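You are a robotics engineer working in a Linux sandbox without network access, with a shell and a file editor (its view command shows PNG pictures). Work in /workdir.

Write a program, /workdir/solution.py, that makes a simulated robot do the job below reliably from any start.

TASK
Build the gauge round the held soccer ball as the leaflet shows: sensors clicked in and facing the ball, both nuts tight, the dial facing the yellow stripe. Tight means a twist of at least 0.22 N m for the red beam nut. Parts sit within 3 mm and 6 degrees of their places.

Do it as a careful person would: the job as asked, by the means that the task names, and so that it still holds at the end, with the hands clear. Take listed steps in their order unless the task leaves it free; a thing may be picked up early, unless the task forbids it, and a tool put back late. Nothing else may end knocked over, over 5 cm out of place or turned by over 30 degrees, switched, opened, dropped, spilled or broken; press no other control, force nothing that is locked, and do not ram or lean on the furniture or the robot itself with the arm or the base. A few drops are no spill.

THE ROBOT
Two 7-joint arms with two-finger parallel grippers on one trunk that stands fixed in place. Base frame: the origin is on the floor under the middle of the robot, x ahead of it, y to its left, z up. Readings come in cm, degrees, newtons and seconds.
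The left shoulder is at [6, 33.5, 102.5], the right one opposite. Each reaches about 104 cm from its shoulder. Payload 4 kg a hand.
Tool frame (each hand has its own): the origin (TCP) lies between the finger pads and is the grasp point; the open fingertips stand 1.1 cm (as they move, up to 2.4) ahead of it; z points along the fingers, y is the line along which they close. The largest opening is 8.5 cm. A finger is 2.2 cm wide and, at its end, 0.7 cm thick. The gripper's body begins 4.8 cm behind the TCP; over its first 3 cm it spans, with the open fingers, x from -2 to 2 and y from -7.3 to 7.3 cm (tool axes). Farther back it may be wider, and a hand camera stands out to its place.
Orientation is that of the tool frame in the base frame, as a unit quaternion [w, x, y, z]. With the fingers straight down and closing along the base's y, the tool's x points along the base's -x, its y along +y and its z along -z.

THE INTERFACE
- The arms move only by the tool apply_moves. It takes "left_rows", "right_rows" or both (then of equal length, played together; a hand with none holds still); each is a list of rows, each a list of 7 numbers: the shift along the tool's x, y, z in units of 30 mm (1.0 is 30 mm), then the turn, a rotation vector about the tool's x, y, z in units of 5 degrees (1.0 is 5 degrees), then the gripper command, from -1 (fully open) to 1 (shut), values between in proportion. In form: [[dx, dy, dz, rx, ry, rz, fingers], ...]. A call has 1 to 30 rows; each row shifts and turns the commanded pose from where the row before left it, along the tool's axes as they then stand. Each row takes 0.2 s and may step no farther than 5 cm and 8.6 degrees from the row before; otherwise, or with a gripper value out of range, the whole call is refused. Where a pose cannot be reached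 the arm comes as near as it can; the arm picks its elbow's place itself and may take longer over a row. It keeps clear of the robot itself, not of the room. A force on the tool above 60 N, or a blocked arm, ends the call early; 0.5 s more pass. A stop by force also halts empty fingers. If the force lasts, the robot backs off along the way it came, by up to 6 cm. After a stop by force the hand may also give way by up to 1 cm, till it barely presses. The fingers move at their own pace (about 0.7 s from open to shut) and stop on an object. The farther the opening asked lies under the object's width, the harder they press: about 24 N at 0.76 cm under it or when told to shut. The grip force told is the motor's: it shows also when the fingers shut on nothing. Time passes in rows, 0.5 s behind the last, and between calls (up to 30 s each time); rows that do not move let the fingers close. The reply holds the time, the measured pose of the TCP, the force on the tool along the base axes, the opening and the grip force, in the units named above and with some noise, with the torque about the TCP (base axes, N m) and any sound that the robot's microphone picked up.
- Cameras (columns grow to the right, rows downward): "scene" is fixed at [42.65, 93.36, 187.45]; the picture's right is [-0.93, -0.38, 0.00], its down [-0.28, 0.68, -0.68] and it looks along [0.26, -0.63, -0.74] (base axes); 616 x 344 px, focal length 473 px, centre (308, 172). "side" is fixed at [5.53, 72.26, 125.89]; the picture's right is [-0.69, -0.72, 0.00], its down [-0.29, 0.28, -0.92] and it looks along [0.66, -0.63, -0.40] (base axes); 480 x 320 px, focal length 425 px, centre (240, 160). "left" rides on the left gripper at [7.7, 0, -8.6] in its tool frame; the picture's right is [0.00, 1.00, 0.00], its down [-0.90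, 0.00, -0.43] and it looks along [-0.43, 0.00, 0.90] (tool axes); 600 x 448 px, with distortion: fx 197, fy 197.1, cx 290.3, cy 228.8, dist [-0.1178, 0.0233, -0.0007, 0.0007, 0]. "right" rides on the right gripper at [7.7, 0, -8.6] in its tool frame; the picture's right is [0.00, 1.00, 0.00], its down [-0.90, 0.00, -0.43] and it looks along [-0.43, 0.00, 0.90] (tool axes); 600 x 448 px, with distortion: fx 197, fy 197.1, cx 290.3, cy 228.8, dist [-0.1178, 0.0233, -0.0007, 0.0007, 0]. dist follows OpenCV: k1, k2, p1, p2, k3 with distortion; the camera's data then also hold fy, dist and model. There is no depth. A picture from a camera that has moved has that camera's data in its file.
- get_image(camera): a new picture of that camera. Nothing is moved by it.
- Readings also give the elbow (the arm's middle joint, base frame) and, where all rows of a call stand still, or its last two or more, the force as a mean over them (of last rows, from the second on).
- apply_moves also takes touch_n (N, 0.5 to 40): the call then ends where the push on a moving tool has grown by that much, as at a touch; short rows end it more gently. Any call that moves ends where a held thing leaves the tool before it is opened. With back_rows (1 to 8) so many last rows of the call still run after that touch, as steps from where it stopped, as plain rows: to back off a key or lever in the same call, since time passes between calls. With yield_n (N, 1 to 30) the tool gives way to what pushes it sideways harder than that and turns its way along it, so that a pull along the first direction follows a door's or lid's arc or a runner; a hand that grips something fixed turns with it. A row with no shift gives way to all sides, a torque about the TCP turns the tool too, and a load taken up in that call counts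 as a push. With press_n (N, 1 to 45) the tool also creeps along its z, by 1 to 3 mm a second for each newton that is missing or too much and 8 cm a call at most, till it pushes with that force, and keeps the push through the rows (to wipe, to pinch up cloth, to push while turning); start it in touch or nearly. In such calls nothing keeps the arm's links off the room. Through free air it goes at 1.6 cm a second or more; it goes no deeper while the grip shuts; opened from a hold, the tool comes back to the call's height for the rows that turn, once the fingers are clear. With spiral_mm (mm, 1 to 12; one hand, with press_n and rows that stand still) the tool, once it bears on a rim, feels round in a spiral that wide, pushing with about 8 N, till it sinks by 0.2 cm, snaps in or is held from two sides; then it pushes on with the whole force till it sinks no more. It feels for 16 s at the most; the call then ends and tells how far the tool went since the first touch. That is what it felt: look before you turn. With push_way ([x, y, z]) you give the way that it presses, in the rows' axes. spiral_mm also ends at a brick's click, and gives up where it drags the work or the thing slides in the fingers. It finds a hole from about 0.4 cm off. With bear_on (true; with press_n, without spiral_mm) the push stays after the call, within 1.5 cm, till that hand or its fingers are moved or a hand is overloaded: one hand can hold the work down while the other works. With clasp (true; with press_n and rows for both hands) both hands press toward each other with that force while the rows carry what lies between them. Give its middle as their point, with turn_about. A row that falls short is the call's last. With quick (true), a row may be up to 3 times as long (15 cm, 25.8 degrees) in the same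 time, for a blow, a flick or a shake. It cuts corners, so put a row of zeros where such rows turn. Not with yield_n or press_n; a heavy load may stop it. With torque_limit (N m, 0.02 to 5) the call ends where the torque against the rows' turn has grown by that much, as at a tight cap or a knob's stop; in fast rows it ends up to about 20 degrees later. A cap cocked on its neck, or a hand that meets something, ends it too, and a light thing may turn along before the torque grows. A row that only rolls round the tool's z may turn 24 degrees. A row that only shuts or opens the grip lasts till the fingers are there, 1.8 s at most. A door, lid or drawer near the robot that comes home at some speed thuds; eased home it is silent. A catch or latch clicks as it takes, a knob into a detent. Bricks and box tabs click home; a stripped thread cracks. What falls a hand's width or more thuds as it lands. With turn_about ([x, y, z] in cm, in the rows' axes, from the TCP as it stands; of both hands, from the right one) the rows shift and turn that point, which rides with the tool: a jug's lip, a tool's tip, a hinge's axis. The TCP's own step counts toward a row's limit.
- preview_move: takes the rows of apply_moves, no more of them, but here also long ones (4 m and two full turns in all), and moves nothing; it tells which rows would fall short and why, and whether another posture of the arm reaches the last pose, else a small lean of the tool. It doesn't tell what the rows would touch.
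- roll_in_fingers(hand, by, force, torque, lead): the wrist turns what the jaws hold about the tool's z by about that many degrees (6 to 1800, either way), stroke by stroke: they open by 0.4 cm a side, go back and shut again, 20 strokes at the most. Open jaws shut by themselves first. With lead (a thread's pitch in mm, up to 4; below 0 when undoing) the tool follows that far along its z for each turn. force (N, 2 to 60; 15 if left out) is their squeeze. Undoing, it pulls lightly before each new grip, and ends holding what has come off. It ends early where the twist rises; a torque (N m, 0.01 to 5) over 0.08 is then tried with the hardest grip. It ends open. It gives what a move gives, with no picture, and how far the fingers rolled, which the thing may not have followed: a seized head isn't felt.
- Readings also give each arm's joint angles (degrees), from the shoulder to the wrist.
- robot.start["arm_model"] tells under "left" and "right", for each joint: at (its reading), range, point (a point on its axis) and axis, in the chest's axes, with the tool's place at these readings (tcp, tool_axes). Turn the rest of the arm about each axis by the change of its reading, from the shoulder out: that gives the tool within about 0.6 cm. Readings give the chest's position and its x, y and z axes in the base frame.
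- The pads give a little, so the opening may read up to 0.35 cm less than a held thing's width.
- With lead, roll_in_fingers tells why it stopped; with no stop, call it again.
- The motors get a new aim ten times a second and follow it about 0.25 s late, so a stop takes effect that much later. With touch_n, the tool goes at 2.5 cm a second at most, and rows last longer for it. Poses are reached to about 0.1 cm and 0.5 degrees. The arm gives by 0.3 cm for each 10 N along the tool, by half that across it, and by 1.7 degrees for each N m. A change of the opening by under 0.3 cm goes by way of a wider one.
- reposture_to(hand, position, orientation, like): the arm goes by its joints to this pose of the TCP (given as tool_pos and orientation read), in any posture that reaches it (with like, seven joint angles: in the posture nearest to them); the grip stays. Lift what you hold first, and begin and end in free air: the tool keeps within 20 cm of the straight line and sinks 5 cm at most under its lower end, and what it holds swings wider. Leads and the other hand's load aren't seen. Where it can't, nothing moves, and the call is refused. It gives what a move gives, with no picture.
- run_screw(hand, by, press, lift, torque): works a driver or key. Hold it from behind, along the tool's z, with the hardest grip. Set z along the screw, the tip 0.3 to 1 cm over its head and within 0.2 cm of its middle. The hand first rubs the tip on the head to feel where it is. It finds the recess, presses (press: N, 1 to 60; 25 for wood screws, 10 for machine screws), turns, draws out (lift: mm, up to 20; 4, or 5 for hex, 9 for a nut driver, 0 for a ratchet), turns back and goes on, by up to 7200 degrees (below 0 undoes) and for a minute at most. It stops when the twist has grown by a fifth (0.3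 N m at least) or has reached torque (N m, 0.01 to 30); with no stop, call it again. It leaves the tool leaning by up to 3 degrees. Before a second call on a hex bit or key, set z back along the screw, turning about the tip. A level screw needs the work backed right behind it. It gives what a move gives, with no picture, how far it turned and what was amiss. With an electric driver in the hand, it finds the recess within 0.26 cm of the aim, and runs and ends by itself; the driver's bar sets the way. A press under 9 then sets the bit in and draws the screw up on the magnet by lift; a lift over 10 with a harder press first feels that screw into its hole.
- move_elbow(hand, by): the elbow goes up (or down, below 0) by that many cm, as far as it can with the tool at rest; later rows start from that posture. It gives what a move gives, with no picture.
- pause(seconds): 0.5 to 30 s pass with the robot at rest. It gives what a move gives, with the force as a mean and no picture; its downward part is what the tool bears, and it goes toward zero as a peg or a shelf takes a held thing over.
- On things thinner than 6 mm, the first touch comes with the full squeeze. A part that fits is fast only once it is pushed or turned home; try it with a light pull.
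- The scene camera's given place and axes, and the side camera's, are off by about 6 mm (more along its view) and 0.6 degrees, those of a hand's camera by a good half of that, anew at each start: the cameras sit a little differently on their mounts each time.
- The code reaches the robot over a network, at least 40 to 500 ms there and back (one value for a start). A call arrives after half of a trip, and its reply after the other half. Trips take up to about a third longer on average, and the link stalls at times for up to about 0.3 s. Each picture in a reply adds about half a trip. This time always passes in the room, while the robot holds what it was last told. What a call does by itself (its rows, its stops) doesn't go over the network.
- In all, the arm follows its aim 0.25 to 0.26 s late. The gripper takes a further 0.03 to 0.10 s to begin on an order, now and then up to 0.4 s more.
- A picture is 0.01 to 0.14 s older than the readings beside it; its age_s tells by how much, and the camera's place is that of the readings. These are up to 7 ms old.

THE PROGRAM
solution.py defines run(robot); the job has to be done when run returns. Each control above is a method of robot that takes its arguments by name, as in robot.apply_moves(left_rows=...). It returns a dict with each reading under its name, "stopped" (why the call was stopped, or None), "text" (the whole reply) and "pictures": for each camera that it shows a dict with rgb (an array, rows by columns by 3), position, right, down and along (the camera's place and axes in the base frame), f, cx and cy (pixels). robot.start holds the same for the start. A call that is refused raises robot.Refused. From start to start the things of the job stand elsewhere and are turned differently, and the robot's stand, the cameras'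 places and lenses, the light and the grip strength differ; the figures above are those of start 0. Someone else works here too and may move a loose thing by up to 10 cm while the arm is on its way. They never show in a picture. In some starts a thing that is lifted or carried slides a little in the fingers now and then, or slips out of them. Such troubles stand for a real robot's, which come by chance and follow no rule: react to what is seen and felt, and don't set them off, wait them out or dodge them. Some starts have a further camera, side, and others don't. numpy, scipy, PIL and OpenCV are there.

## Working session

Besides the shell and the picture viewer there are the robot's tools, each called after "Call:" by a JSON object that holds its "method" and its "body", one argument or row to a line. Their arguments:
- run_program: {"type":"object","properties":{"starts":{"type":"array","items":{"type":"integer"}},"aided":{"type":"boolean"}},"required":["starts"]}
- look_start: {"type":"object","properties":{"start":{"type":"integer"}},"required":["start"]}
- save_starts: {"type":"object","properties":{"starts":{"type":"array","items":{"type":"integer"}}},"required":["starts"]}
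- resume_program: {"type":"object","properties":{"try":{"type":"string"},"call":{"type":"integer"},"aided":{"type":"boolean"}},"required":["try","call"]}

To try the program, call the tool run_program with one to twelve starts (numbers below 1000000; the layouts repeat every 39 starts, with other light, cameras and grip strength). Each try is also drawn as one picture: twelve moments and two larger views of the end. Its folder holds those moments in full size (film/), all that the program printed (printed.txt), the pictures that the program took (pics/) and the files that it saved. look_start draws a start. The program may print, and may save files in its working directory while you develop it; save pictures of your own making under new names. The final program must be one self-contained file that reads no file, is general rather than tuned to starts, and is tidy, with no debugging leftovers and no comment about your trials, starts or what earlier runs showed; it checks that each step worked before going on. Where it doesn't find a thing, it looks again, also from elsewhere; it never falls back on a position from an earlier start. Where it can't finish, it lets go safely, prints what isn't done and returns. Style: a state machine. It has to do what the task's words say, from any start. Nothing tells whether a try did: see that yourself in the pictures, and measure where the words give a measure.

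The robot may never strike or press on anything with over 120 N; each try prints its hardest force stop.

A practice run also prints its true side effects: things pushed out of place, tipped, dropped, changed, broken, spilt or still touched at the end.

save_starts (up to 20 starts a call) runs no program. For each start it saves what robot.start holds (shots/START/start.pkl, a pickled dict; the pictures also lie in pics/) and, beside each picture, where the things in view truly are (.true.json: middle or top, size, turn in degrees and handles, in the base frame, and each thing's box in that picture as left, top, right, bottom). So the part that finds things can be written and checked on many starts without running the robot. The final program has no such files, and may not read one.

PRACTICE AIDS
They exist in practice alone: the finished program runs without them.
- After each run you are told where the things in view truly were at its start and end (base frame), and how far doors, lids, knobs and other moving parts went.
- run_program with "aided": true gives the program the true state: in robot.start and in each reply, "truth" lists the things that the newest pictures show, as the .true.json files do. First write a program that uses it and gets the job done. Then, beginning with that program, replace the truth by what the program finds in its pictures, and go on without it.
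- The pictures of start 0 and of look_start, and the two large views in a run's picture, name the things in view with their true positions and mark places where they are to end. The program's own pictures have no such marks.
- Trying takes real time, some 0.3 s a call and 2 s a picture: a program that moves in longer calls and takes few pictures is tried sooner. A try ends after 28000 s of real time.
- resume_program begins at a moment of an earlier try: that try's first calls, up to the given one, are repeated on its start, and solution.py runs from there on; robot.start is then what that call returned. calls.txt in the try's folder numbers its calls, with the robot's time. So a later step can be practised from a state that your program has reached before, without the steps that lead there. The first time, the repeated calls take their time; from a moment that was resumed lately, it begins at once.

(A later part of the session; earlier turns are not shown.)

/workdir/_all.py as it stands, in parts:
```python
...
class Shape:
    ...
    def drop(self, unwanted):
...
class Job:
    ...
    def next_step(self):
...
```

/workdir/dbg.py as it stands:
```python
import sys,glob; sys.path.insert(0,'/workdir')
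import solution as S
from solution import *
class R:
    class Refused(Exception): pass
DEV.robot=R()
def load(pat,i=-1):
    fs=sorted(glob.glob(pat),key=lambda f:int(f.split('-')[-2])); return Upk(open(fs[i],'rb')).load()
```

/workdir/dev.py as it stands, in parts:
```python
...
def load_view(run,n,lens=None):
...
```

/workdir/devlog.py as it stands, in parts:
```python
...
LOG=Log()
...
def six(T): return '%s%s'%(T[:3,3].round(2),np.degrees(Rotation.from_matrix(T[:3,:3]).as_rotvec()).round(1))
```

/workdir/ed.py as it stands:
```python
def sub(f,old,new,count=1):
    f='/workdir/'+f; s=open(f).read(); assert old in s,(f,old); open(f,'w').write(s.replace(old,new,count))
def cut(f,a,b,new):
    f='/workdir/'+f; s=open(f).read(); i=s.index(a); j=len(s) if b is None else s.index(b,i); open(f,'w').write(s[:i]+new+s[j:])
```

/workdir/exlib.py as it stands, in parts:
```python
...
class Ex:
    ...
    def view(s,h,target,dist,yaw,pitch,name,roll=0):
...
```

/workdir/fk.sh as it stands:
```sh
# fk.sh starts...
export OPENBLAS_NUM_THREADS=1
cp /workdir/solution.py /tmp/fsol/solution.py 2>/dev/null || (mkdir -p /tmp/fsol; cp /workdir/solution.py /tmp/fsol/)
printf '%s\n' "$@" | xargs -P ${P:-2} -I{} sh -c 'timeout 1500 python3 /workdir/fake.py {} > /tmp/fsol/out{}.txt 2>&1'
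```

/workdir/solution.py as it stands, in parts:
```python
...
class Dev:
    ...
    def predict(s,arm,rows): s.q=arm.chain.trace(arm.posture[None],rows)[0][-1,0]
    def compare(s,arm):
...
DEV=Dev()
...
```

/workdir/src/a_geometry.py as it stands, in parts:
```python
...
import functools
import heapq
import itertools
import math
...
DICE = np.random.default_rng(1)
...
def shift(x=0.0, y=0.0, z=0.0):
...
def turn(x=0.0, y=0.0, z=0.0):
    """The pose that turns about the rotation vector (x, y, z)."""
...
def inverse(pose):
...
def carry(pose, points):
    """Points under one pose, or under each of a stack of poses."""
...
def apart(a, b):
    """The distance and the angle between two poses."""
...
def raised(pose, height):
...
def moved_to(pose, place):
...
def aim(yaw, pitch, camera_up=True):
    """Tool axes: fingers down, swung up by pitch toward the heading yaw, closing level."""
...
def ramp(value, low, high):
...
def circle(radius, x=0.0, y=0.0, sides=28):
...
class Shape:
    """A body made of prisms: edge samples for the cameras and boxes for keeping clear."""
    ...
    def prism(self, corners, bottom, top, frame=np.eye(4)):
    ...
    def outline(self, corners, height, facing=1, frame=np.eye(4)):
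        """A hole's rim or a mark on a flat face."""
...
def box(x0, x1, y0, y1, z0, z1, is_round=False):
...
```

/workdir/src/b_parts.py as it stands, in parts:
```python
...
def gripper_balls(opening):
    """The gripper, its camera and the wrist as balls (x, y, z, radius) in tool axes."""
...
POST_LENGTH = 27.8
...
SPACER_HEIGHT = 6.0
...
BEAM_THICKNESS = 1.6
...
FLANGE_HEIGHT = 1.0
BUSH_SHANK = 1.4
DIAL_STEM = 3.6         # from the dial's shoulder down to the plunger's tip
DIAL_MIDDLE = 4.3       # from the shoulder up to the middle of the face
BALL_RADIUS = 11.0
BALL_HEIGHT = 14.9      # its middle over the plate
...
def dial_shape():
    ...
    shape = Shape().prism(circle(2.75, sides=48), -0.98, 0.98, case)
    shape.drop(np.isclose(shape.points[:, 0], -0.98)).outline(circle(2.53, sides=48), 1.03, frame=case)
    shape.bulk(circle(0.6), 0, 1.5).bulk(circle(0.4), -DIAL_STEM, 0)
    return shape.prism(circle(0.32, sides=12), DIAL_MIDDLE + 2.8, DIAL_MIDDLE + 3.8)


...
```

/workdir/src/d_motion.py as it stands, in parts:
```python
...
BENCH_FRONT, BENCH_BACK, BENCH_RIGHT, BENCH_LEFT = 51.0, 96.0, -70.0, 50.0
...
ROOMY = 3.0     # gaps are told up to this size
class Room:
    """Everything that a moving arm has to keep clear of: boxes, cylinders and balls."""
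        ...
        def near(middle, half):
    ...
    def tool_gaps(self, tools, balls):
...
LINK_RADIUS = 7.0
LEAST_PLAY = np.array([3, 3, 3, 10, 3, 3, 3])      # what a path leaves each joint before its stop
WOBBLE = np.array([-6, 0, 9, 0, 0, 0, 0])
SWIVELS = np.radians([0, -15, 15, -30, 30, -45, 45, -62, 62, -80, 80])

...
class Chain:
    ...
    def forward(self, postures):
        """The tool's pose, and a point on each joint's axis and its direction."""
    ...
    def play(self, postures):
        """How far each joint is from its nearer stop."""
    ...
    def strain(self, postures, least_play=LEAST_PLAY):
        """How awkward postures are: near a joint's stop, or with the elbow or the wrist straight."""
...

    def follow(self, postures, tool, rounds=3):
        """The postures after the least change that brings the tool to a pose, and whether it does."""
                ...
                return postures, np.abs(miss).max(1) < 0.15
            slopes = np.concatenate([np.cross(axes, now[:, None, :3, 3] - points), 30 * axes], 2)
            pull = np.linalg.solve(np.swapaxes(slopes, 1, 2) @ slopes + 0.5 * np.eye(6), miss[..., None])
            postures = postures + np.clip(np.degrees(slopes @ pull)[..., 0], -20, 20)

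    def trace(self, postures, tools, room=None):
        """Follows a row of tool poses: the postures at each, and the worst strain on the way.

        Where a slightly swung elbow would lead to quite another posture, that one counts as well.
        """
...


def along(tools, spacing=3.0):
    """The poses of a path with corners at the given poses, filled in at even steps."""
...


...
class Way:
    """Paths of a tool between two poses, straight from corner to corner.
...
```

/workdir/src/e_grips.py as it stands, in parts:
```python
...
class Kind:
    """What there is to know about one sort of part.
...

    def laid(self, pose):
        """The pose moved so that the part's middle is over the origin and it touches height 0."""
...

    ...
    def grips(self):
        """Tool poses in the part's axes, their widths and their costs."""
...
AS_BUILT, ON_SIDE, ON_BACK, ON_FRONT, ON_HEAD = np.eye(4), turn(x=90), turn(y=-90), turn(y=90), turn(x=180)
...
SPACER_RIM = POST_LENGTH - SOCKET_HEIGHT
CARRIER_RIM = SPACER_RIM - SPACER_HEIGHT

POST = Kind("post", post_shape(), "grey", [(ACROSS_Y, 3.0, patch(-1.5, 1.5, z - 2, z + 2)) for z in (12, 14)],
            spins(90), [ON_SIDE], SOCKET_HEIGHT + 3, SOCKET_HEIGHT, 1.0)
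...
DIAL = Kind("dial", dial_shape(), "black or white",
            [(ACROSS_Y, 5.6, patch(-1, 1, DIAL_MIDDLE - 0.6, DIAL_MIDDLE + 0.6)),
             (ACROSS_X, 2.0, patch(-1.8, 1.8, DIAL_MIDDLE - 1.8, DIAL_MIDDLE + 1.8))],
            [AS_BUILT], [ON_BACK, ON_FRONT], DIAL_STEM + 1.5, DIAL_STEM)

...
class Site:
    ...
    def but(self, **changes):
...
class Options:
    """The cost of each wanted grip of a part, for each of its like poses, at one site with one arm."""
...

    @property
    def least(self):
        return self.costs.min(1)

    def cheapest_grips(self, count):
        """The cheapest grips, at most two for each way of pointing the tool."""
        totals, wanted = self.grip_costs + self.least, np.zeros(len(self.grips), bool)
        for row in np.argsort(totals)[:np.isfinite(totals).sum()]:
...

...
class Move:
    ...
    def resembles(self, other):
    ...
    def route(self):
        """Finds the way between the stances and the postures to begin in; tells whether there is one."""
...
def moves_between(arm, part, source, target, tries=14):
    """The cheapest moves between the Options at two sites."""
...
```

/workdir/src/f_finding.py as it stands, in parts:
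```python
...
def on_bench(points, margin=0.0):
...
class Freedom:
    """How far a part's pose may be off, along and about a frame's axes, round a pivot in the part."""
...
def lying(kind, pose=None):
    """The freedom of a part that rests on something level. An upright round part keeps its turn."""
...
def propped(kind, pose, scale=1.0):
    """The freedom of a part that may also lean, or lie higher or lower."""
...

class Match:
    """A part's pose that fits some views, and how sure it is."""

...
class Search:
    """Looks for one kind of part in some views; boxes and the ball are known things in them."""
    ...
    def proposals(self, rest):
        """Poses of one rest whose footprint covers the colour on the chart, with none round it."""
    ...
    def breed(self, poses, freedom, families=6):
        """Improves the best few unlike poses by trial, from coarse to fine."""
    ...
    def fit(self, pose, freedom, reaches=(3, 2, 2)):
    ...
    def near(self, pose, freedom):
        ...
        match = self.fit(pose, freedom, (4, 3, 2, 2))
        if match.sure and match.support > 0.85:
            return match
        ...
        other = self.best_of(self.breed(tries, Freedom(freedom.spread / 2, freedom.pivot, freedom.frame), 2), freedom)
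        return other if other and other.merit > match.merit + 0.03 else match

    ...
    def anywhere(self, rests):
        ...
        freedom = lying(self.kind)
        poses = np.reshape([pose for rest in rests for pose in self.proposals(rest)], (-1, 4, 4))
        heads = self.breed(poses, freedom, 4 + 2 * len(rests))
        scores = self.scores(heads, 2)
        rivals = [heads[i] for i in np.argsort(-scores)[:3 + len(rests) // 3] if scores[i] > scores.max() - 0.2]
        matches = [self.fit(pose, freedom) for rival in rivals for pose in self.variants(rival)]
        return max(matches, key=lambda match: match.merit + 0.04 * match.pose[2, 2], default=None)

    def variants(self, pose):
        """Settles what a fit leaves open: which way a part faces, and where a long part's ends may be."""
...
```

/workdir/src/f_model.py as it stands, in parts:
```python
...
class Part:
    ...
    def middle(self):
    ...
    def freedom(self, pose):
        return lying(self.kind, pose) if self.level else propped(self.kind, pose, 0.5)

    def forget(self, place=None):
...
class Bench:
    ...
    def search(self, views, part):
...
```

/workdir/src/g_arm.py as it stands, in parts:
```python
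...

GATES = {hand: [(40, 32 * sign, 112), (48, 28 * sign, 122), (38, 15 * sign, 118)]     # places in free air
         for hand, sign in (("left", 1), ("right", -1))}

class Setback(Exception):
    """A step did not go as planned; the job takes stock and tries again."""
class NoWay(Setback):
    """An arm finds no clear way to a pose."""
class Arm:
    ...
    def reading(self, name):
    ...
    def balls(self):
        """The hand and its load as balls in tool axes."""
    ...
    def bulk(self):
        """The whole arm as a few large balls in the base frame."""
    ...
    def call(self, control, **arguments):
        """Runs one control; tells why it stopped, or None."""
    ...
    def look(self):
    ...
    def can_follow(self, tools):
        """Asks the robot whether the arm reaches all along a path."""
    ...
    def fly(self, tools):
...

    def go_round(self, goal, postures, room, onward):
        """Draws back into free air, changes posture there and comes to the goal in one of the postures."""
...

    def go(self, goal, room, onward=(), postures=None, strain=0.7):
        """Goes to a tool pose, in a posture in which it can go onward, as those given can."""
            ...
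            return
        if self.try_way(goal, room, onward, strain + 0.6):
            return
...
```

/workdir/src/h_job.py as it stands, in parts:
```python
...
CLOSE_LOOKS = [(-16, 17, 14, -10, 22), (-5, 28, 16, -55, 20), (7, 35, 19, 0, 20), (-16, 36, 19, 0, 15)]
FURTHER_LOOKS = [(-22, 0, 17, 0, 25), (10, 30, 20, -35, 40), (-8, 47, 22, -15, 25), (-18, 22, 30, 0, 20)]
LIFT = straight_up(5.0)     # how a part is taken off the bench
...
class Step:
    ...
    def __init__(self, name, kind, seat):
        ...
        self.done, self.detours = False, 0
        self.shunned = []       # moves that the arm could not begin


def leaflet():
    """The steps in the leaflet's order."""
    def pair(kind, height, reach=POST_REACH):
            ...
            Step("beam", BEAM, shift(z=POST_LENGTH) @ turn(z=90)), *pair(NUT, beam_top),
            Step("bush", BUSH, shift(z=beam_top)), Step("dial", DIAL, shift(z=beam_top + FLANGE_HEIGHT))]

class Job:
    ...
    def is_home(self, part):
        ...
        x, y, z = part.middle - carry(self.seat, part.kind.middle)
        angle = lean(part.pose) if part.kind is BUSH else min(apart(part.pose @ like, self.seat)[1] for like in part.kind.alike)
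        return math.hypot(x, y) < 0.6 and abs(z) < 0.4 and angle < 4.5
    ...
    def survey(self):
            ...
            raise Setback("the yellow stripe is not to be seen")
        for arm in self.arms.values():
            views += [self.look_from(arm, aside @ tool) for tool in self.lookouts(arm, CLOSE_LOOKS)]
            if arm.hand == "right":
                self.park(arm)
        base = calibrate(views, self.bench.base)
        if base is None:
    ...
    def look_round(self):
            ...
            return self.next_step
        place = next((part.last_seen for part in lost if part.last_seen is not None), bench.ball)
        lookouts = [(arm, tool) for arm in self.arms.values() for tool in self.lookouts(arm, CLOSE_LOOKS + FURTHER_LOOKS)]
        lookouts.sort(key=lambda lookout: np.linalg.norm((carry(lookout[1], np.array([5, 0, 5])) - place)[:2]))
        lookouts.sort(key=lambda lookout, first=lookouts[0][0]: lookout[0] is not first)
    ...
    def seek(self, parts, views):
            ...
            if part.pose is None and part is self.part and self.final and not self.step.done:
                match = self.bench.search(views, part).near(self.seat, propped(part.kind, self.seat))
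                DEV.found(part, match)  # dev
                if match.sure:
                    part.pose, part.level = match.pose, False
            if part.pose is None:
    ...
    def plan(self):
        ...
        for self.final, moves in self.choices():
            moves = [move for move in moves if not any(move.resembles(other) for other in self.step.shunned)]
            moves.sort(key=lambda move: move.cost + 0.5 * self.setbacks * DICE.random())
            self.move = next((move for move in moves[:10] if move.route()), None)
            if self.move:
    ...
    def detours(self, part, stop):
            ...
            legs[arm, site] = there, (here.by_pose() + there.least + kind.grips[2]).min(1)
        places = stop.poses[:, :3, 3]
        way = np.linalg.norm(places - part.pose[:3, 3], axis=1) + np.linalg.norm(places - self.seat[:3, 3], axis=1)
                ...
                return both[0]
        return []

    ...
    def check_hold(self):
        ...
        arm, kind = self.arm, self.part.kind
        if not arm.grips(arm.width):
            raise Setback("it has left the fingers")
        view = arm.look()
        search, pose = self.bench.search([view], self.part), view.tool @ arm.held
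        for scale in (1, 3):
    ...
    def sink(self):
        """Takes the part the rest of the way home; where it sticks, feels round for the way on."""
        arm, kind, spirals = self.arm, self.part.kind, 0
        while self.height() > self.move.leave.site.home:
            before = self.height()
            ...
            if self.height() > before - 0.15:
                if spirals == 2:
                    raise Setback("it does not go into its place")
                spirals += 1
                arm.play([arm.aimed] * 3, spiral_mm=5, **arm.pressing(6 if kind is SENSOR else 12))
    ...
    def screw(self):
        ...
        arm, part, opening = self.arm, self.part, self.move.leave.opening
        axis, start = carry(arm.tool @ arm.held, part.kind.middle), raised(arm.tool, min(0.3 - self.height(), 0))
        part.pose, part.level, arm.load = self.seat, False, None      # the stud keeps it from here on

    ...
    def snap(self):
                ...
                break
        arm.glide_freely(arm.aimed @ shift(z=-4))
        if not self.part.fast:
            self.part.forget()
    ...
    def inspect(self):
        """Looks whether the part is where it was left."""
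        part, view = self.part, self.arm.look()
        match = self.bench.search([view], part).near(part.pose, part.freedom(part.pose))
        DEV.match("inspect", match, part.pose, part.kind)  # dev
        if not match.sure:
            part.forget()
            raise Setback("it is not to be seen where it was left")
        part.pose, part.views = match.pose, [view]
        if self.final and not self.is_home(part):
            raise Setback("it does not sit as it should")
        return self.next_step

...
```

```bash
cd /workdir && cat > e1.py <<'EOF'
from ed import *
D='src/d_motion.py'
sub(D,"WOBBLE = np.array([-6, 0, 9, 0, 0, 0, 0])\n","EASES = np.array([np.ones(7), [2, 1.5, 0.8, 0.9, 0.9, 0.65, 1]])     # two guesses at which joints the robot likes to move\n")
sub(D,"def follow(self, postures, tool, rounds=3):","def follow(self, postures, tool, rounds=3, ease=EASES[0]):")
sub(D,"30 * axes], 2)\n","30 * axes], 2) * ease[..., None]\n")
sub(D,"np.clip(np.degrees(slopes @ pull)[..., 0], -20, 20)","np.clip(ease * np.degrees(slopes @ pull)[..., 0], -20, 20)")
cut(D,"        Where a slightly swung elbow","def along(",'''        Where the second guess at the joints' shares leads to quite another posture, that one counts as well.
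        """
        count, postures = len(postures), np.tile(postures, (2, 1))
        trail, worst, ease = [], np.zeros(2 * count), np.repeat(EASES, count, 0)
        least_play = np.minimum(self.play(postures) - 1, LEAST_PLAY)
        for tool in tools:
            postures, reached = self.follow(postures, tool, 3 if trail else 5, ease)
            strains = np.where(reached, self.strain(postures, least_play), np.inf)
            doubt = np.abs(postures[count:] - postures[:count]).max(1)
            strains[count:] = np.where(doubt > 45, strains[count:], 0) + 0.5 * ramp(doubt, 25, 70)
            worst = np.maximum(worst, strains)
            trail.append(postures)
            if not np.isfinite(worst[:count]).any():
                break
        trail = np.array(trail)
        if room is not None and np.isfinite(worst).any():
            worst += self.crowding(trail, room)
        return trail[:, :count], worst.reshape(2, -1).max(0)

    def crowding(self, trail, room):
        """How near the links come to things along trails of postures; they may always leave a tight place."""
        links = self.links(self.forward(trail.reshape(-1, 7))[1])
        gaps = room.gaps(links, LINK_RADIUS).reshape(len(trail), -1)
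        to_wall = links[:, 3, 1].reshape(len(trail), -1) - BENCH_RIGHT      # the elbow may swing farther than thought
        clear = (gaps > np.minimum(gaps[0] - 0.5, 0)) & (to_wall > np.minimum(to_wall[0] - 1, 10))
        return np.where(clear, 0.5 * ramp(gaps, ROOMY, 0) + 2 * ramp(to_wall, 20, 10), np.inf).max(0)


''')
G='src/g_arm.py'
cut(G,"GATES = {","class Setback",'''GATES = {hand: [(50, 32 * sign, 140), (54, 25 * sign, 150), (46, 15 * sign, 143), (42, 36 * sign, 140)]
         for hand, sign in (("left", 1), ("right", -1))}        # places in free air for the wrist


''')
cut(G,"    def go_round(","    def go(self",'''    def at_gate(self, tool, gate):
        return moved_to(tool, gate + self.chain.hand * tool[:3, 2])

    def go_round(self, goal, postures, room, onward):
        """Draws back into free air, changes posture there and comes to the goal in one of the postures."""
        for gate in GATES[self.hand]:
            after = self.at_gate(goal, gate)
            rows = Way(self.chain, room, self.balls(), after, goal).rows()
            if rows is None:
                continue
            trail, strains = self.chain.trace(postures, [*rows[::-1], after])
            if not np.isfinite(strains).any():
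                continue
            starts = trail[-1, np.isfinite(strains)]
            strains = self.chain.trace(starts, [after, *rows, *onward], room)[1]
            costs = strains + 0.05 * np.arange(len(starts)) + np.abs(starts - self.posture).max(1) / 300
            choices = starts[np.argsort(costs)[:(costs < costs.min() + 1).sum()]]
            retreats = (raised(self.aimed, 8), self.at_gate(self.aimed, gate), raised(self.aimed, 18), self.at_gate(aim(0, 20), gate))
            in_the_open = room.tool_gaps(self.aimed[None], self.balls() + [0, 0, 0, 6])[0] >= ROOMY
            if len(choices) and (in_the_open and self.try_swing(choices, room) or
                                 any(self.try_way(pose, room) and self.try_swing(choices, room) for pose in retreats)):
                if self.can_follow([after, *rows, *onward]):
                    DEV.predict(self, rows)  # dev
                    self.fly([after, *rows])
                    DEV.compare(self)  # dev
                    return
        raise NoWay(f"the {self.hand} arm finds no way to its next place")

''')
sub(G,"        if self.try_way(goal, room, onward, strain + 0.6):","""        if self.reading("elbow")[1] < BENCH_RIGHT + 14:
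            self.call("move_elbow", hand=self.hand, by=8)
        if self.try_way(goal, room, onward, strain + 0.6):""")
sub('src/a_geometry.py',"import heapq\n","")
sub('src/b_parts.py',"DIAL_STEM = 3.6         # from the dial's shoulder down to the plunger's tip\nDIAL_MIDDLE = 4.3       # from the shoulder up to the middle of the face",
"DIAL_STEM = 3.6         # how much of the dial's stem is in the block\nDIAL_MIDDLE = 4.3       # from there up to the middle of the face")
E='src/e_grips.py'
sub(E,"CARRIER_RIM = SPACER_RIM - SPACER_HEIGHT\n","CARRIER_RIM = SPACER_RIM - SPACER_HEIGHT\nDIAL_RIM = POST_LENGTH + BEAM_THICKNESS + FLANGE_HEIGHT - BALL_HEIGHT - BALL_RADIUS     # its tip rests on the ball\n")
sub(E,"DIAL_STEM + 1.5, DIAL_STEM)","DIAL_RIM + 1.5, DIAL_RIM, 0.6)")
F='src/f_finding.py'
sub(F,'''class Match:''','''def seated(kind):
    """The freedom of a part that its seat guides."""
    lean_by = min(2, 25 / kind.size)
    return Freedom([0.2, 0.2, 0.4, lean_by, lean_by, min(lying(kind, AS_BUILT).spread[5], 2)], kind.middle)


class Match:''')
sub(F,'''    @property
    def refuted(self):''','''    @property
    def likely(self):
        """Enough for a part whose place is already known by touch."""
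        return self.sure or (self.count >= 12 and self.support > 0.65)

    @property
    def refuted(self):''')
sub(F,"        if match.sure and match.support > 0.85:","        if match.count >= 25 and match.support > 0.85:")
sub(F,"        matches = [self.fit(pose, freedom) for rival in rivals for pose in self.variants(rival)]\n",
"        matches = [self.fit(pose, freedom) for rival in rivals for pose in self.variants(rival)]\n")
sub(F,"""        poses = np.reshape([pose for rest in rests for pose in self.proposals(rest)], (-1, 4, 4))
        heads = self.breed(poses, freedom, 4 + 2 * len(rests))
""","""        poses = np.reshape([pose for rest in rests for pose in self.proposals(rest)], (-1, 4, 4))
        heads = self.breed(poses, freedom, 4 + 2 * len(rests))
        heads = heads[on_bench(carry(heads, self.kind.middle[None])[:, 0], 1.5)]
""")
M='src/f_model.py'
sub(M,"""        return lying(self.kind, pose) if self.level else propped(self.kind, pose, 0.5)
""","""        return lying(self.kind, pose) if self.level else propped(self.kind, pose, 0.5)
""")
J='src/h_job.py'
sub(J,"shift(z=beam_top + FLANGE_HEIGHT))]","shift(z=BALL_HEIGHT + BALL_RADIUS + DIAL_STEM))]")
sub(J,"(-18, 22, 30, 0, 20)]","(-18, 22, 30, 0, 20),\n                 (-12, 18, 42, 0, 22), (-12, 5, 44, 0, 22)]")
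sub(J,"""        for arm in self.arms.values():
            views += [self.look_from(arm, aside @ tool) for tool in self.lookouts(arm, CLOSE_LOOKS)]
            if arm.hand == "right":
                self.park(arm)
""","""        for arm in self.arms.values():
            self.make_room_for(arm)
            views += [self.look_from(arm, aside @ tool) for tool in self.lookouts(arm, CLOSE_LOOKS)]
""")
sub(J,"        lookouts.sort(key=lambda lookout: np.linalg.norm((carry(lookout[1], np.array([5, 0, 5])) - place)[:2]))",
"        lookouts.sort(key=lambda lookout: np.linalg.norm((carry(lookout[1], np.array([5, 0, 12])) - place) * [1, 1, 0.7]))")
sub(J,"if part.last_seen is not None), bench.ball)","if part.last_seen is not None), bench.base[:3, 3])")
sub(J,"""                match = self.bench.search(views, part).near(self.seat, propped(part.kind, self.seat))
""","""                search, freedom = self.bench.search(views, part), propped(part.kind, self.seat)
                match = max((search.near(raised(self.seat, share * part.kind.rim), freedom) for share in (0, 0.5, 1)),
                            key=lambda match: match.sure * match.merit)
""")
sub(J,"""            moves = [move for move in moves if not any(move.resembles(other) for other in self.step.shunned)]
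            moves.sort(key=lambda move: move.cost + 0.5 * self.setbacks * DICE.random())
""","""            moves = sorted(filter(self.step.allows, moves), key=lambda move: move.cost + 0.5 * self.setbacks * DICE.random())
""")
sub(J,"""        self.shunned = []       # moves that the arm could not begin
""","""        self.shunned = []       # moves that the arm could not begin

    def allows(self, move):
        return not any(move.resembles(other) for other in self.shunned)
""")
cut(J,"        places = stop.poses[:, :3, 3]","        return []","""        extras = [(apart(pose, part.pose)[0] + apart(pose, self.seat)[0]) / 40 + kind.angle(pose, self.seat) / 120
                  if apart(pose, part.pose)[0] > 3 or kind.angle(pose, part.pose) > 20 else np.inf for pose in stop.poses]
        totals = [(legs[first, source][1][i] + legs[second, target][1][i] + extra, first, second, i)
                  for first, second in itertools.product(self.arms.values(), repeat=2) for i, extra in enumerate(extras)]
        for _, first, second, i in sorted((total for total in totals if total[0] < np.inf), key=lambda total: total[0])[:10]:
            both = []
            for arm, site in ((first, source), (second, target)):
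                there = legs[arm, site][0]
                here = Options(kind, stop.but(poses=stop.poses[i]), arm.chain, there.cheapest_grips(14))
                moves = moves_between(arm, part, *((there, here) if site is source else (here, there)))
                both.append(sorted(filter(self.step.allows, moves), key=lambda move: move.cost))
            if both[0] and any(move.route() for move in both[1][:3]):
                for move in both[0]:
                    move.cost += both[1][0].cost + extras[i]
                return both[0]
""")
sub(E,'''    def laid(self, pose):''','''    def angle(self, pose, other):
        """The least turn that makes the part look the same at two poses."""
        traces = ((pose @ self.alike)[:, :3, :3] * other[:3, :3]).sum((1, 2))
        return math.degrees(math.acos(np.clip((traces.max() - 1) / 2, -1, 1)))

    def laid(self, pose):''')
sub(J,"else min(apart(part.pose @ like, self.seat)[1] for like in part.kind.alike)","else part.kind.angle(part.pose, self.seat)")
sub(J,"            if match.sure:\n                distance, angle = apart(view.tool","            if match.likely:\n                distance, angle = apart(view.tool")
sub(J,"""                if spirals == 2:
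                    raise Setback("it does not go into its place")
""","""                if spirals == 2 and self.height() < min(3, site.rim / 2):
                    break       # it may have slid in the fingers; the next look will tell
                if spirals == 2:
                    raise Setback("it does not go into its place")
""")
sub(J,"""        arm, kind, spirals = self.arm, self.part.kind, 0
        while self.height() > self.move.leave.site.home:""","""        arm, kind, site, spirals = self.arm, self.part.kind, self.move.leave.site, 0
        while self.height() > site.home:""")
sub(J,"""        axis, start = carry(arm.tool @ arm.held, part.kind.middle), raised(arm.tool, min(0.3 - self.height(), 0))
""","""        axis, start, misses = carry(arm.tool @ arm.held, part.kind.middle), raised(arm.tool, -self.height()), 0
        spare = Room([box(0, 130, -70, 70, 0, self.seat[2, 3])], []).tool_gaps(start[None], gripper_balls(arm.width))[0]
        start = raised(start, -np.clip(spare - 0.35, -0.2, 0.3))      # as low as the beam lets the fingers go
        LOG("spare", spare)  # dev
""")
sub(J,"""            if not arm.grips(arm.width):
                part.forget()
                raise Setback("it has left its stud")
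""","""            misses = 0 if arm.grips(arm.width) else misses + 1
            if misses == 3:
                arm.open_to(opening)
                part.forget()
                raise Setback("it has left its stud")
""")
sub(J,"""        arm.glide_freely(arm.aimed @ shift(z=-4))
""","""        arm.glide_freely(arm.aimed @ shift(z=-6))
        arm.open_to(5)
""")
cut(J,"        part, view = self.part, self.arm.look()\n        match = self.bench.search([view], part).near(part.pose, part.freedom","        if self.final and not self.is_home",'''        part, view = self.part, self.arm.look()
        freedom = seated(part.kind) if self.final else part.freedom(part.pose)
        match = self.bench.search([view], part).near(part.pose, freedom)
        DEV.match("inspect", match, part.pose, part.kind)  # dev
        if not match.likely:
            part.forget()
            raise Setback("it is not to be seen where it was left")
        if match.sure:
            part.pose, part.views = match.pose, [view]
''')
EOF
PYTHONPATH=. python3 e1.py && python3 build.py dev && cat > t30.py <<'EOF'
from dev import *
import solution as S
def test(K):
    for n,dz in ((604,0),(606,0),(610,0),(617,-.85)):
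        v=load_view('019_start0',n); m=pickle.load(open(f'runs/019_start0/m{n:04d}.pkl','rb'))
        s=Search([v],K,[],None); r=s.near(raised(m['prior'],dz),seated(K)); print(n,six(inverse(raised(m['prior'],dz))@r.pose),r.support,r.count,r.score)
test(DIAL)
case = shift(z=DIAL_MIDDLE) @ turn(y=-90)
shape = Shape().prism(circle(2.75, sides=48), -0.98, 0.98, case)
shape.kinds[np.isclose(shape.points[:, 0], -0.98)]=Shape.ROUND
shape.outline(circle(2.53, sides=48), 1.03, frame=case)
shape.bulk(circle(0.6), 0, 1.5).bulk(circle(0.4), -DIAL_STEM, 0).prism(circle(0.32, sides=12), DIAL_MIDDLE + 2.8, DIAL_MIDDLE + 3.8)
test(Kind('dial',shape,DIAL.colour,DIAL.faces,[AS_BUILT],[ON_BACK],1,1))
EOF
export OPENBLAS_NUM_THREADS=1; python3 t30.py; cat t26.py
```

```text
604 [-0.02  0.28 -0.2 ][ 1.2  0.7 -0.3] 0.8333333333333334 45 0.3922206809123357
606 [-0.48  0.11  0.18][1.6 1.6 0.5] 0.5245901639344263 32 0.5626403694706303
610 [-0.63  0.34 -0.05][-0.4  1.3  0.5] 0.5 24 0.442941683921076
617 [-0.03  0.15 -0.36][ 0.6  0.5 -0.1] 0.8888888888888888 48 0.3899220957731207
604 [-0.08  0.27 -0.2 ][ 1.2  1.2 -0.5] 0.825 66 0.34657618900140125
606 [-0.67 -0.42  0.16][-5.3  6.  -1. ] 0.525 42 0.5647607358365223
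610 [-0.1   0.02 -0.13][ 0.5 -0.2  0.3] 0.803030303030303 53 0.21376120602643048
617 [-0.09  0.15 -0.32][ 0.5  0.9 -0.4] 0.8875 71 0.2919580319370979
from t24 import *
class DEVc:
    def found(s,part,m):
        K=part.kind
        if m is None: return
        e=min(((apart(p@shift(*K.middle)@inverse(shift(*K.middle))@a@shift(*K.middle),m.pose@shift(*K.middle))) for k,p in s.T if k is K for a in K.alike),key=lambda e:e[0]+e[1]/20)
        bad=e[0]>.6 or e[1]>8
        s.out.append('%s%s %.2f/%.0f s%.2f c%.2f'%('!!' if bad else '',K.name[:4],*e,m.support,m.score)); s.stat.append((K.name,bad,m.support,m.score,m.count))
import dev; dev.LOG=lambda *a:None
D=dev.DEV=DEVc(); D.stat=[]
for K in SEARCH_ORDER: K.clear=0.6
Search.has_room=lambda s,p: s.blockers.distances(carry(p,s.kind.middle[None])).min()>0
for run in RUNS[int(sys.argv[1]):int(sys.argv[2])]:
    V,L=survey_views(run); V=V['left']+V['right']; s=int(run.split('start')[1]); D.T=true_parts(truth(s)); D.out=[]
    t=time.process_time()
    B=Bench([POST,POST,SPACER,SPACER,CARRIER,CARRIER,SENSOR,SENSOR,BEAM,NUT,NUT,BUSH,DIAL]); B.base=calibrate(V,find_stripe([V[0]]+V[5:7]))
    t1=time.process_time()
    for p in B.parts:
        if not B.find(p,V): D.out.append('NOT FOUND '+p.kind.name)
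    print(run,'t %.0f %.0f'%(t1-t,time.process_time()-t1),' | '.join(D.out),flush=True)
pickle.dump(D.stat,open('/tmp/stat%s.pkl'%sys.argv[1],'wb'))
```

```bash
cd /workdir && cat > e1.py <<'EOF'
from ed import *
sub('src/b_parts.py',"    shape.drop(np.isclose(shape.points[:, 0], -0.98)).outline(circle(2.53, sides=48), 1.03, frame=case)\n",
"    shape.kinds[np.isclose(shape.points[:, 0], -0.98)] = Shape.ROUND      # the front rim shows only from the side\n    shape.outline(circle(2.53, sides=48), 1.03, frame=case)\n")
sub('src/f_finding.py',"        return other if other and other.merit > match.merit + 0.03 else match","        return other if other and other.merit > match.merit + 0.03 and other.support > match.support - 0.08 else match")
EOF
PYTHONPATH=. python3 e1.py && python3 build.py dev; cat t24.py | head -20; cat dev.py | head -30
cat > t31.py <<'EOF'
from dbg import *
import pickle
for run in sys.argv[1:]:
    try: job=load(f'runs/{run}/st_*-next_step.pkl',0)
    except Exception as e: print(run,e); continue
    print(run,[ (p.kind.name,len(p.views)) for p in job.bench.parts][-3:])
EOF
ls runs | sed 's/_start.*//' | uniq -c | tr '\n' ' '
```

```text
from t22 import *
import time
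RUNS=[f'017_start{s}' for s in range(4,10)]+[f'018_start{s}' for s in range(10,22)]
def prep(run):
    V,L=survey_views(run); f1,fit,S,place=two(V,L,TRUE); B=place(fit.values)
    for x in S: x.view.lens.mount=x.mount(fit.values)
    return V,L,B,fit,S
if __name__=='__main__':
  for run in RUNS:
    V,L=survey_views(run)
    b=find_stripe([V['left'][0]]+V['right'][:2])
    if b is None: print(run,'no stripe'); continue
    f1,fit,S,place=two(V,L,b); B=place(fit.values)
    sup=lambda X:np.mean(np.concatenate([(np.abs(x.misses(fit.values))<1)&(x.weights>.15) for x in X]))
    print(run,six(inverse(TRUE)@b),six(inverse(TRUE)@B),fit.values[6:],'%.2f %.2f %.2f | %.2f %.2f'%(f1.support,sup(S[:4]),sup(S[4:11]),sup(S[11:16]),sup(S[16:])))
    pickle.dump((B,[x.mount(fit.values) for x in (S[0],S[-1])]),open(f'runs/{run}/cal.pkl','wb'))
import sys,glob,os
from devlog import *
_src=''.join(open(f).read() for f in sorted(glob.glob('/workdir/src/[a-y]_*.py')))
exec(compile(_src,'/workdir/_all.py','exec'),globals())
open('/workdir/_all.py','w').write(_src)
from tools import *
def tool_of(o,h):
    q=o[h+'_orientation']; T=np.eye(4); T[:3,:3]=Rotation.from_quat([*q[1:],q[0]]).as_matrix(); T[:3,3]=o[h+'_tool_pos']; return T
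def overlay(sightings,values,scale=3,pad=15,size=None,gam=0.75):
    v=sightings[0].view
    allp=np.concatenate([s.pixels(values,s.points) for s in sightings if len(s.points)])
    lo=np.maximum(allp.min(0)-pad,0).astype(int); hi=np.minimum(allp.max(0)+pad,v.lens.size).astype(int)
    if size: scale=size/max(hi-lo)
    im=cv2.resize((255*(v.smooth[lo[1]:hi[1],lo[0]:hi[0]]/255)**gam).astype(np.uint8),None,fx=scale,fy=scale,interpolation=cv2.INTER_CUBIC)
    for s in sightings:
        if not len(s.points): continue
        m=s.misses(values)
        for p,e,w in zip(s.pixels(values,s.points),m,s.weights):
            q=(p-lo+0.5)*scale-0.5
            cv2.circle(im,(int(round(q[0])),int(round(q[1]))),1,(0,255,0) if abs(e)<0.6 and w>0.15 else ((255,0,0) if w>0.15 else (0,128,255)),-1)
    return im
class DimSighting(Sighting):
    """shape rebuilt from values"""
    def __init__(s,view,make,idx,place,**k):
        s.make,s.idx,s.cache=make,idx,{}
        super().__init__(view,None,place,**k)
    def shp(s,values):
        k=tuple(np.round(values[s.idx],6))
        if k not in s.cache: s.cache[k]=s.make(*k)
        return s.cache[k]
      1 003       1 004       1 005       6 006       1 007       4 008       1 009       1 010       4 011       4 012       1 013       1 014       1 015       1 016       6 017      12 018       8 019 
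```

```bash
cd /workdir && export OPENBLAS_NUM_THREADS=1; sed -i 's/if not B.find(p,V): D.out.append/B.find(p,V)\n        if p.pose is None: D.out.append/' t26.py; (timeout 400 python3 t26.py 0 4 > /tmp/o1.txt 2>&1 &) ; timeout 400 python3 t26.py 8 12 > /tmp/o2.txt 2>&1; sleep 5; cat /tmp/o1.txt /tmp/o2.txt | sed 's/.*bush/bush/' | cut -c1-250; grep -c '!!\|NOT' /tmp/o1.txt /tmp/o2.txt
```

```text
bush 0.19/5 s0.90 c0.75 | dial 0.22/0 s0.81 c0.64 | sens 0.18/0 s0.93 c0.76 | sens 0.14/1 s0.93 c0.77
bush 0.03/5 s0.85 c0.72 | dial 0.20/0 s0.87 c0.69 | sens 0.10/0 s0.93 c0.81 | sens 0.12/0 s0.92 c0.81
bush 0.06/6 s0.93 c0.73 | dial 0.21/1 s0.83 c0.62 | sens 0.17/1 s0.92 c0.81 | sens 0.07/1 s0.92 c0.83
bush 0.06/6 s0.87 c0.72 | dial 0.21/1 s0.83 c0.60 | sens 0.15/0 s0.91 c0.79 | sens 0.12/0 s0.89 c0.80
bush 0.12/5 s0.86 c0.74 | dial 0.21/2 s0.69 c0.58 | sens 0.16/1 s0.87 c0.76 | sens 0.13/1 s0.90 c0.72
bush 0.07/7 s0.85 c0.72 | dial 0.05/1 s0.76 c0.57 | sens 0.04/1 s0.87 c0.77 | sens 0.13/1 s0.90 c0.74
bush 0.12/7 s0.83 c0.73 | dial 0.12/1 s0.78 c0.59 | sens 0.09/1 s0.88 c0.79 | sens 0.03/2 s0.90 c0.73
bush 0.14/3 s0.88 c0.75 | dial 0.09/0 s0.81 c0.61 | sens 0.09/1 s0.94 c0.81 | sens 0.17/0 s0.93 c0.79
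/tmp/o1.txt:0
/tmp/o2.txt:0
```

```bash
cd /workdir && time sh fk.sh 1 2 3 4; for i in 1 2 3 4; do tail -3 /tmp/fsol/out$i.txt; grep -h "^plan\|SETB\|SHORT\|robot time" /tmp/f_start$i/log.txt | cut -c1-170 | grep -v "^plan True 0.*pitch90"; grep -c repos /tmp/f_start$i/log.txt; done
```

```text
    if match.likely:
       ^^^^^^^^^^^^
AttributeError: 'M' object has no attribute 'likely'
1
    if match.likely:
       ^^^^^^^^^^^^
AttributeError: 'M' object has no attribute 'likely'
1
    if match.likely:
       ^^^^^^^^^^^^
AttributeError: 'M' object has no attribute 'likely'
0
    if match.likely:
       ^^^^^^^^^^^^
AttributeError: 'M' object has no attribute 'likely'
0
real	0m26.920s
user	0m50.052s
sys	0m2.300s
```

```bash
cd /workdir && cat fake.py
```

```text
"""kinematic stand-in to catch crashes offline"""
import sys,pickle,os,time,numpy as np
os.makedirs('/tmp/f_start%s'%sys.argv[1],exist_ok=True); os.chdir('/tmp/f_start%s'%sys.argv[1])
sys.path.insert(0,'/tmp/fsol')
import solution as S
S.LOG.f=open('log.txt','w')
for f in __import__('glob').glob('*.pkl'): os.remove(f)
class Robot:
    class Refused(Exception): pass
    def __init__(s,n):
        s.start=pickle.load(open(f'/workdir/shots/{n}/start.pkl','rb')); s.r=dict(s.start); s.t=0
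        s.C={h:S.Chain(s.start,h) for h in S.SIDES}; s.q={h:np.array(s.start[h+'_joint angles']) for h in S.SIDES}; s.w={h:8.54 for h in S.SIDES}
    def reply(s):
        o={'stopped':None,'text':'snap','time':round(s.t,1)}
        for h in S.SIDES:
            T=s.C[h].forward(s.q[h][None])[0][0]; x,y,z,w=S.Rotation.from_matrix(T[:3,:3]).as_quat()
            o.update({h+'_tool_pos':T[:3,3],h+'_orientation':[w,x,y,z],h+'_joint angles':s.q[h],h+'_gripper_width':s.w[h],h+'_wrist_force':[0,0,0],h+'_mean force':[0,0,0],h+'_wrist_torque':[0,0,.5],h+'_grasp_force':0})
        return o
    def reposture_to(s,hand,position,orientation,like):
        s.t+=1+np.abs(s.q[hand]-like).max()/20; s.q[hand]=np.array(like); return s.reply()
    def apply_moves(s,**k):
        if k.get('torque_limit')==.15:
            s.k=getattr(s,'k',0)+1
            if s.k%2==0: s.w[job.arm.hand]=3.3; return dict(s.reply(),stopped='torque')
        for h in S.SIDES:
            T=s.C[h].forward(s.q[h][None])[0][0]
            for r in k.get(h+'_rows',[]):
                assert np.linalg.norm(r[:3])*3<5 and np.linalg.norm(r[3:6])*5<8.6,r
                T=T@S.nudge(np.r_[np.array(r[:3])*3,np.array(r[3:6])*5]); q,ok=s.C[h].follow(s.q[h][None],T); s.q[h]=q[0]; s.t+=.2
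                if (not ok[0] or s.C[h].play(q).min()<0) and getattr(s,'said',0)!=S.LOG.n: s.said=S.LOG.n; S.LOG('SHORT',q.round())
                s.w[h]=8.54*(1-r[6])/2 if r[6]<1 else job.move.width*(S.LOG.tag[-4:]!='snap')
                if S.LOG.tag[-5:]=='screw': s.w[h]=max(s.w[h],3.3)
                if 'touch_n' in k and S.LOG.tag[-3:] in ('put','ink') and (T@job.arm.held-job.move.leave.part)[2,3]<0.05+.7*(job.part.kind is S.NUT and job.final): return dict(s.reply(),stopped='touch')
        s.t+=.9; return s.reply()
    def preview_move(s,**k):
        for h in S.SIDES:
            T=s.C[h].forward(s.q[h][None])[0][0]; P=[T]
            for r in k.get(h+'_rows',[]): P.append(P[-1]@S.nudge(np.r_[np.array(r[:3])*3,np.array(r[3:6])*5]))
            if len(P)>1: return {'text':'every row is in reach' if np.isfinite(s.C[h].trace(s.q[h][None],S.along(P))[1][0]) else 'no'}
    def get_image(s,camera):
        p=dict(s.start['pictures'][camera]); T=s.C[camera].forward(s.q[camera][None])[0][0]@job.arms[camera].lens.given
        p.update(position=T[:3,3],right=T[:3,0],down=T[:3,1],along=T[:3,2]); return {'pictures':{camera:p}}
class M:
    def __init__(s,p): s.pose=p; s.sure=True; s.refuted=False; s.support=s.score=s.merit=1; s.count=s.samples=99
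S.Search.__init__=lambda *a,**k:None; S.Search.near=S.Search.fit=lambda s,p,f:M(p); S.Search.face_shows=lambda *a:1
S.find_stripe=lambda v:S.shift(71.83,-9.81,75.2); S.calibrate=lambda v,b:b; S.wood_tint=lambda v:np.zeros(3)
def find(s,part,views):
    if part is s.parts[0]: S.DEV.fill(job)
S.Bench.find=find
S.LOG.picture=lambda *a:None; S.DEV.match=lambda *a:None
if len(sys.argv)>2: exec(sys.argv[2])
r=Robot(int(sys.argv[1])); job=S.DEV.make(r)
try: job.run()
except S.Done: pass
S.LOG('robot time',r.t,'cpu',time.process_time())
```

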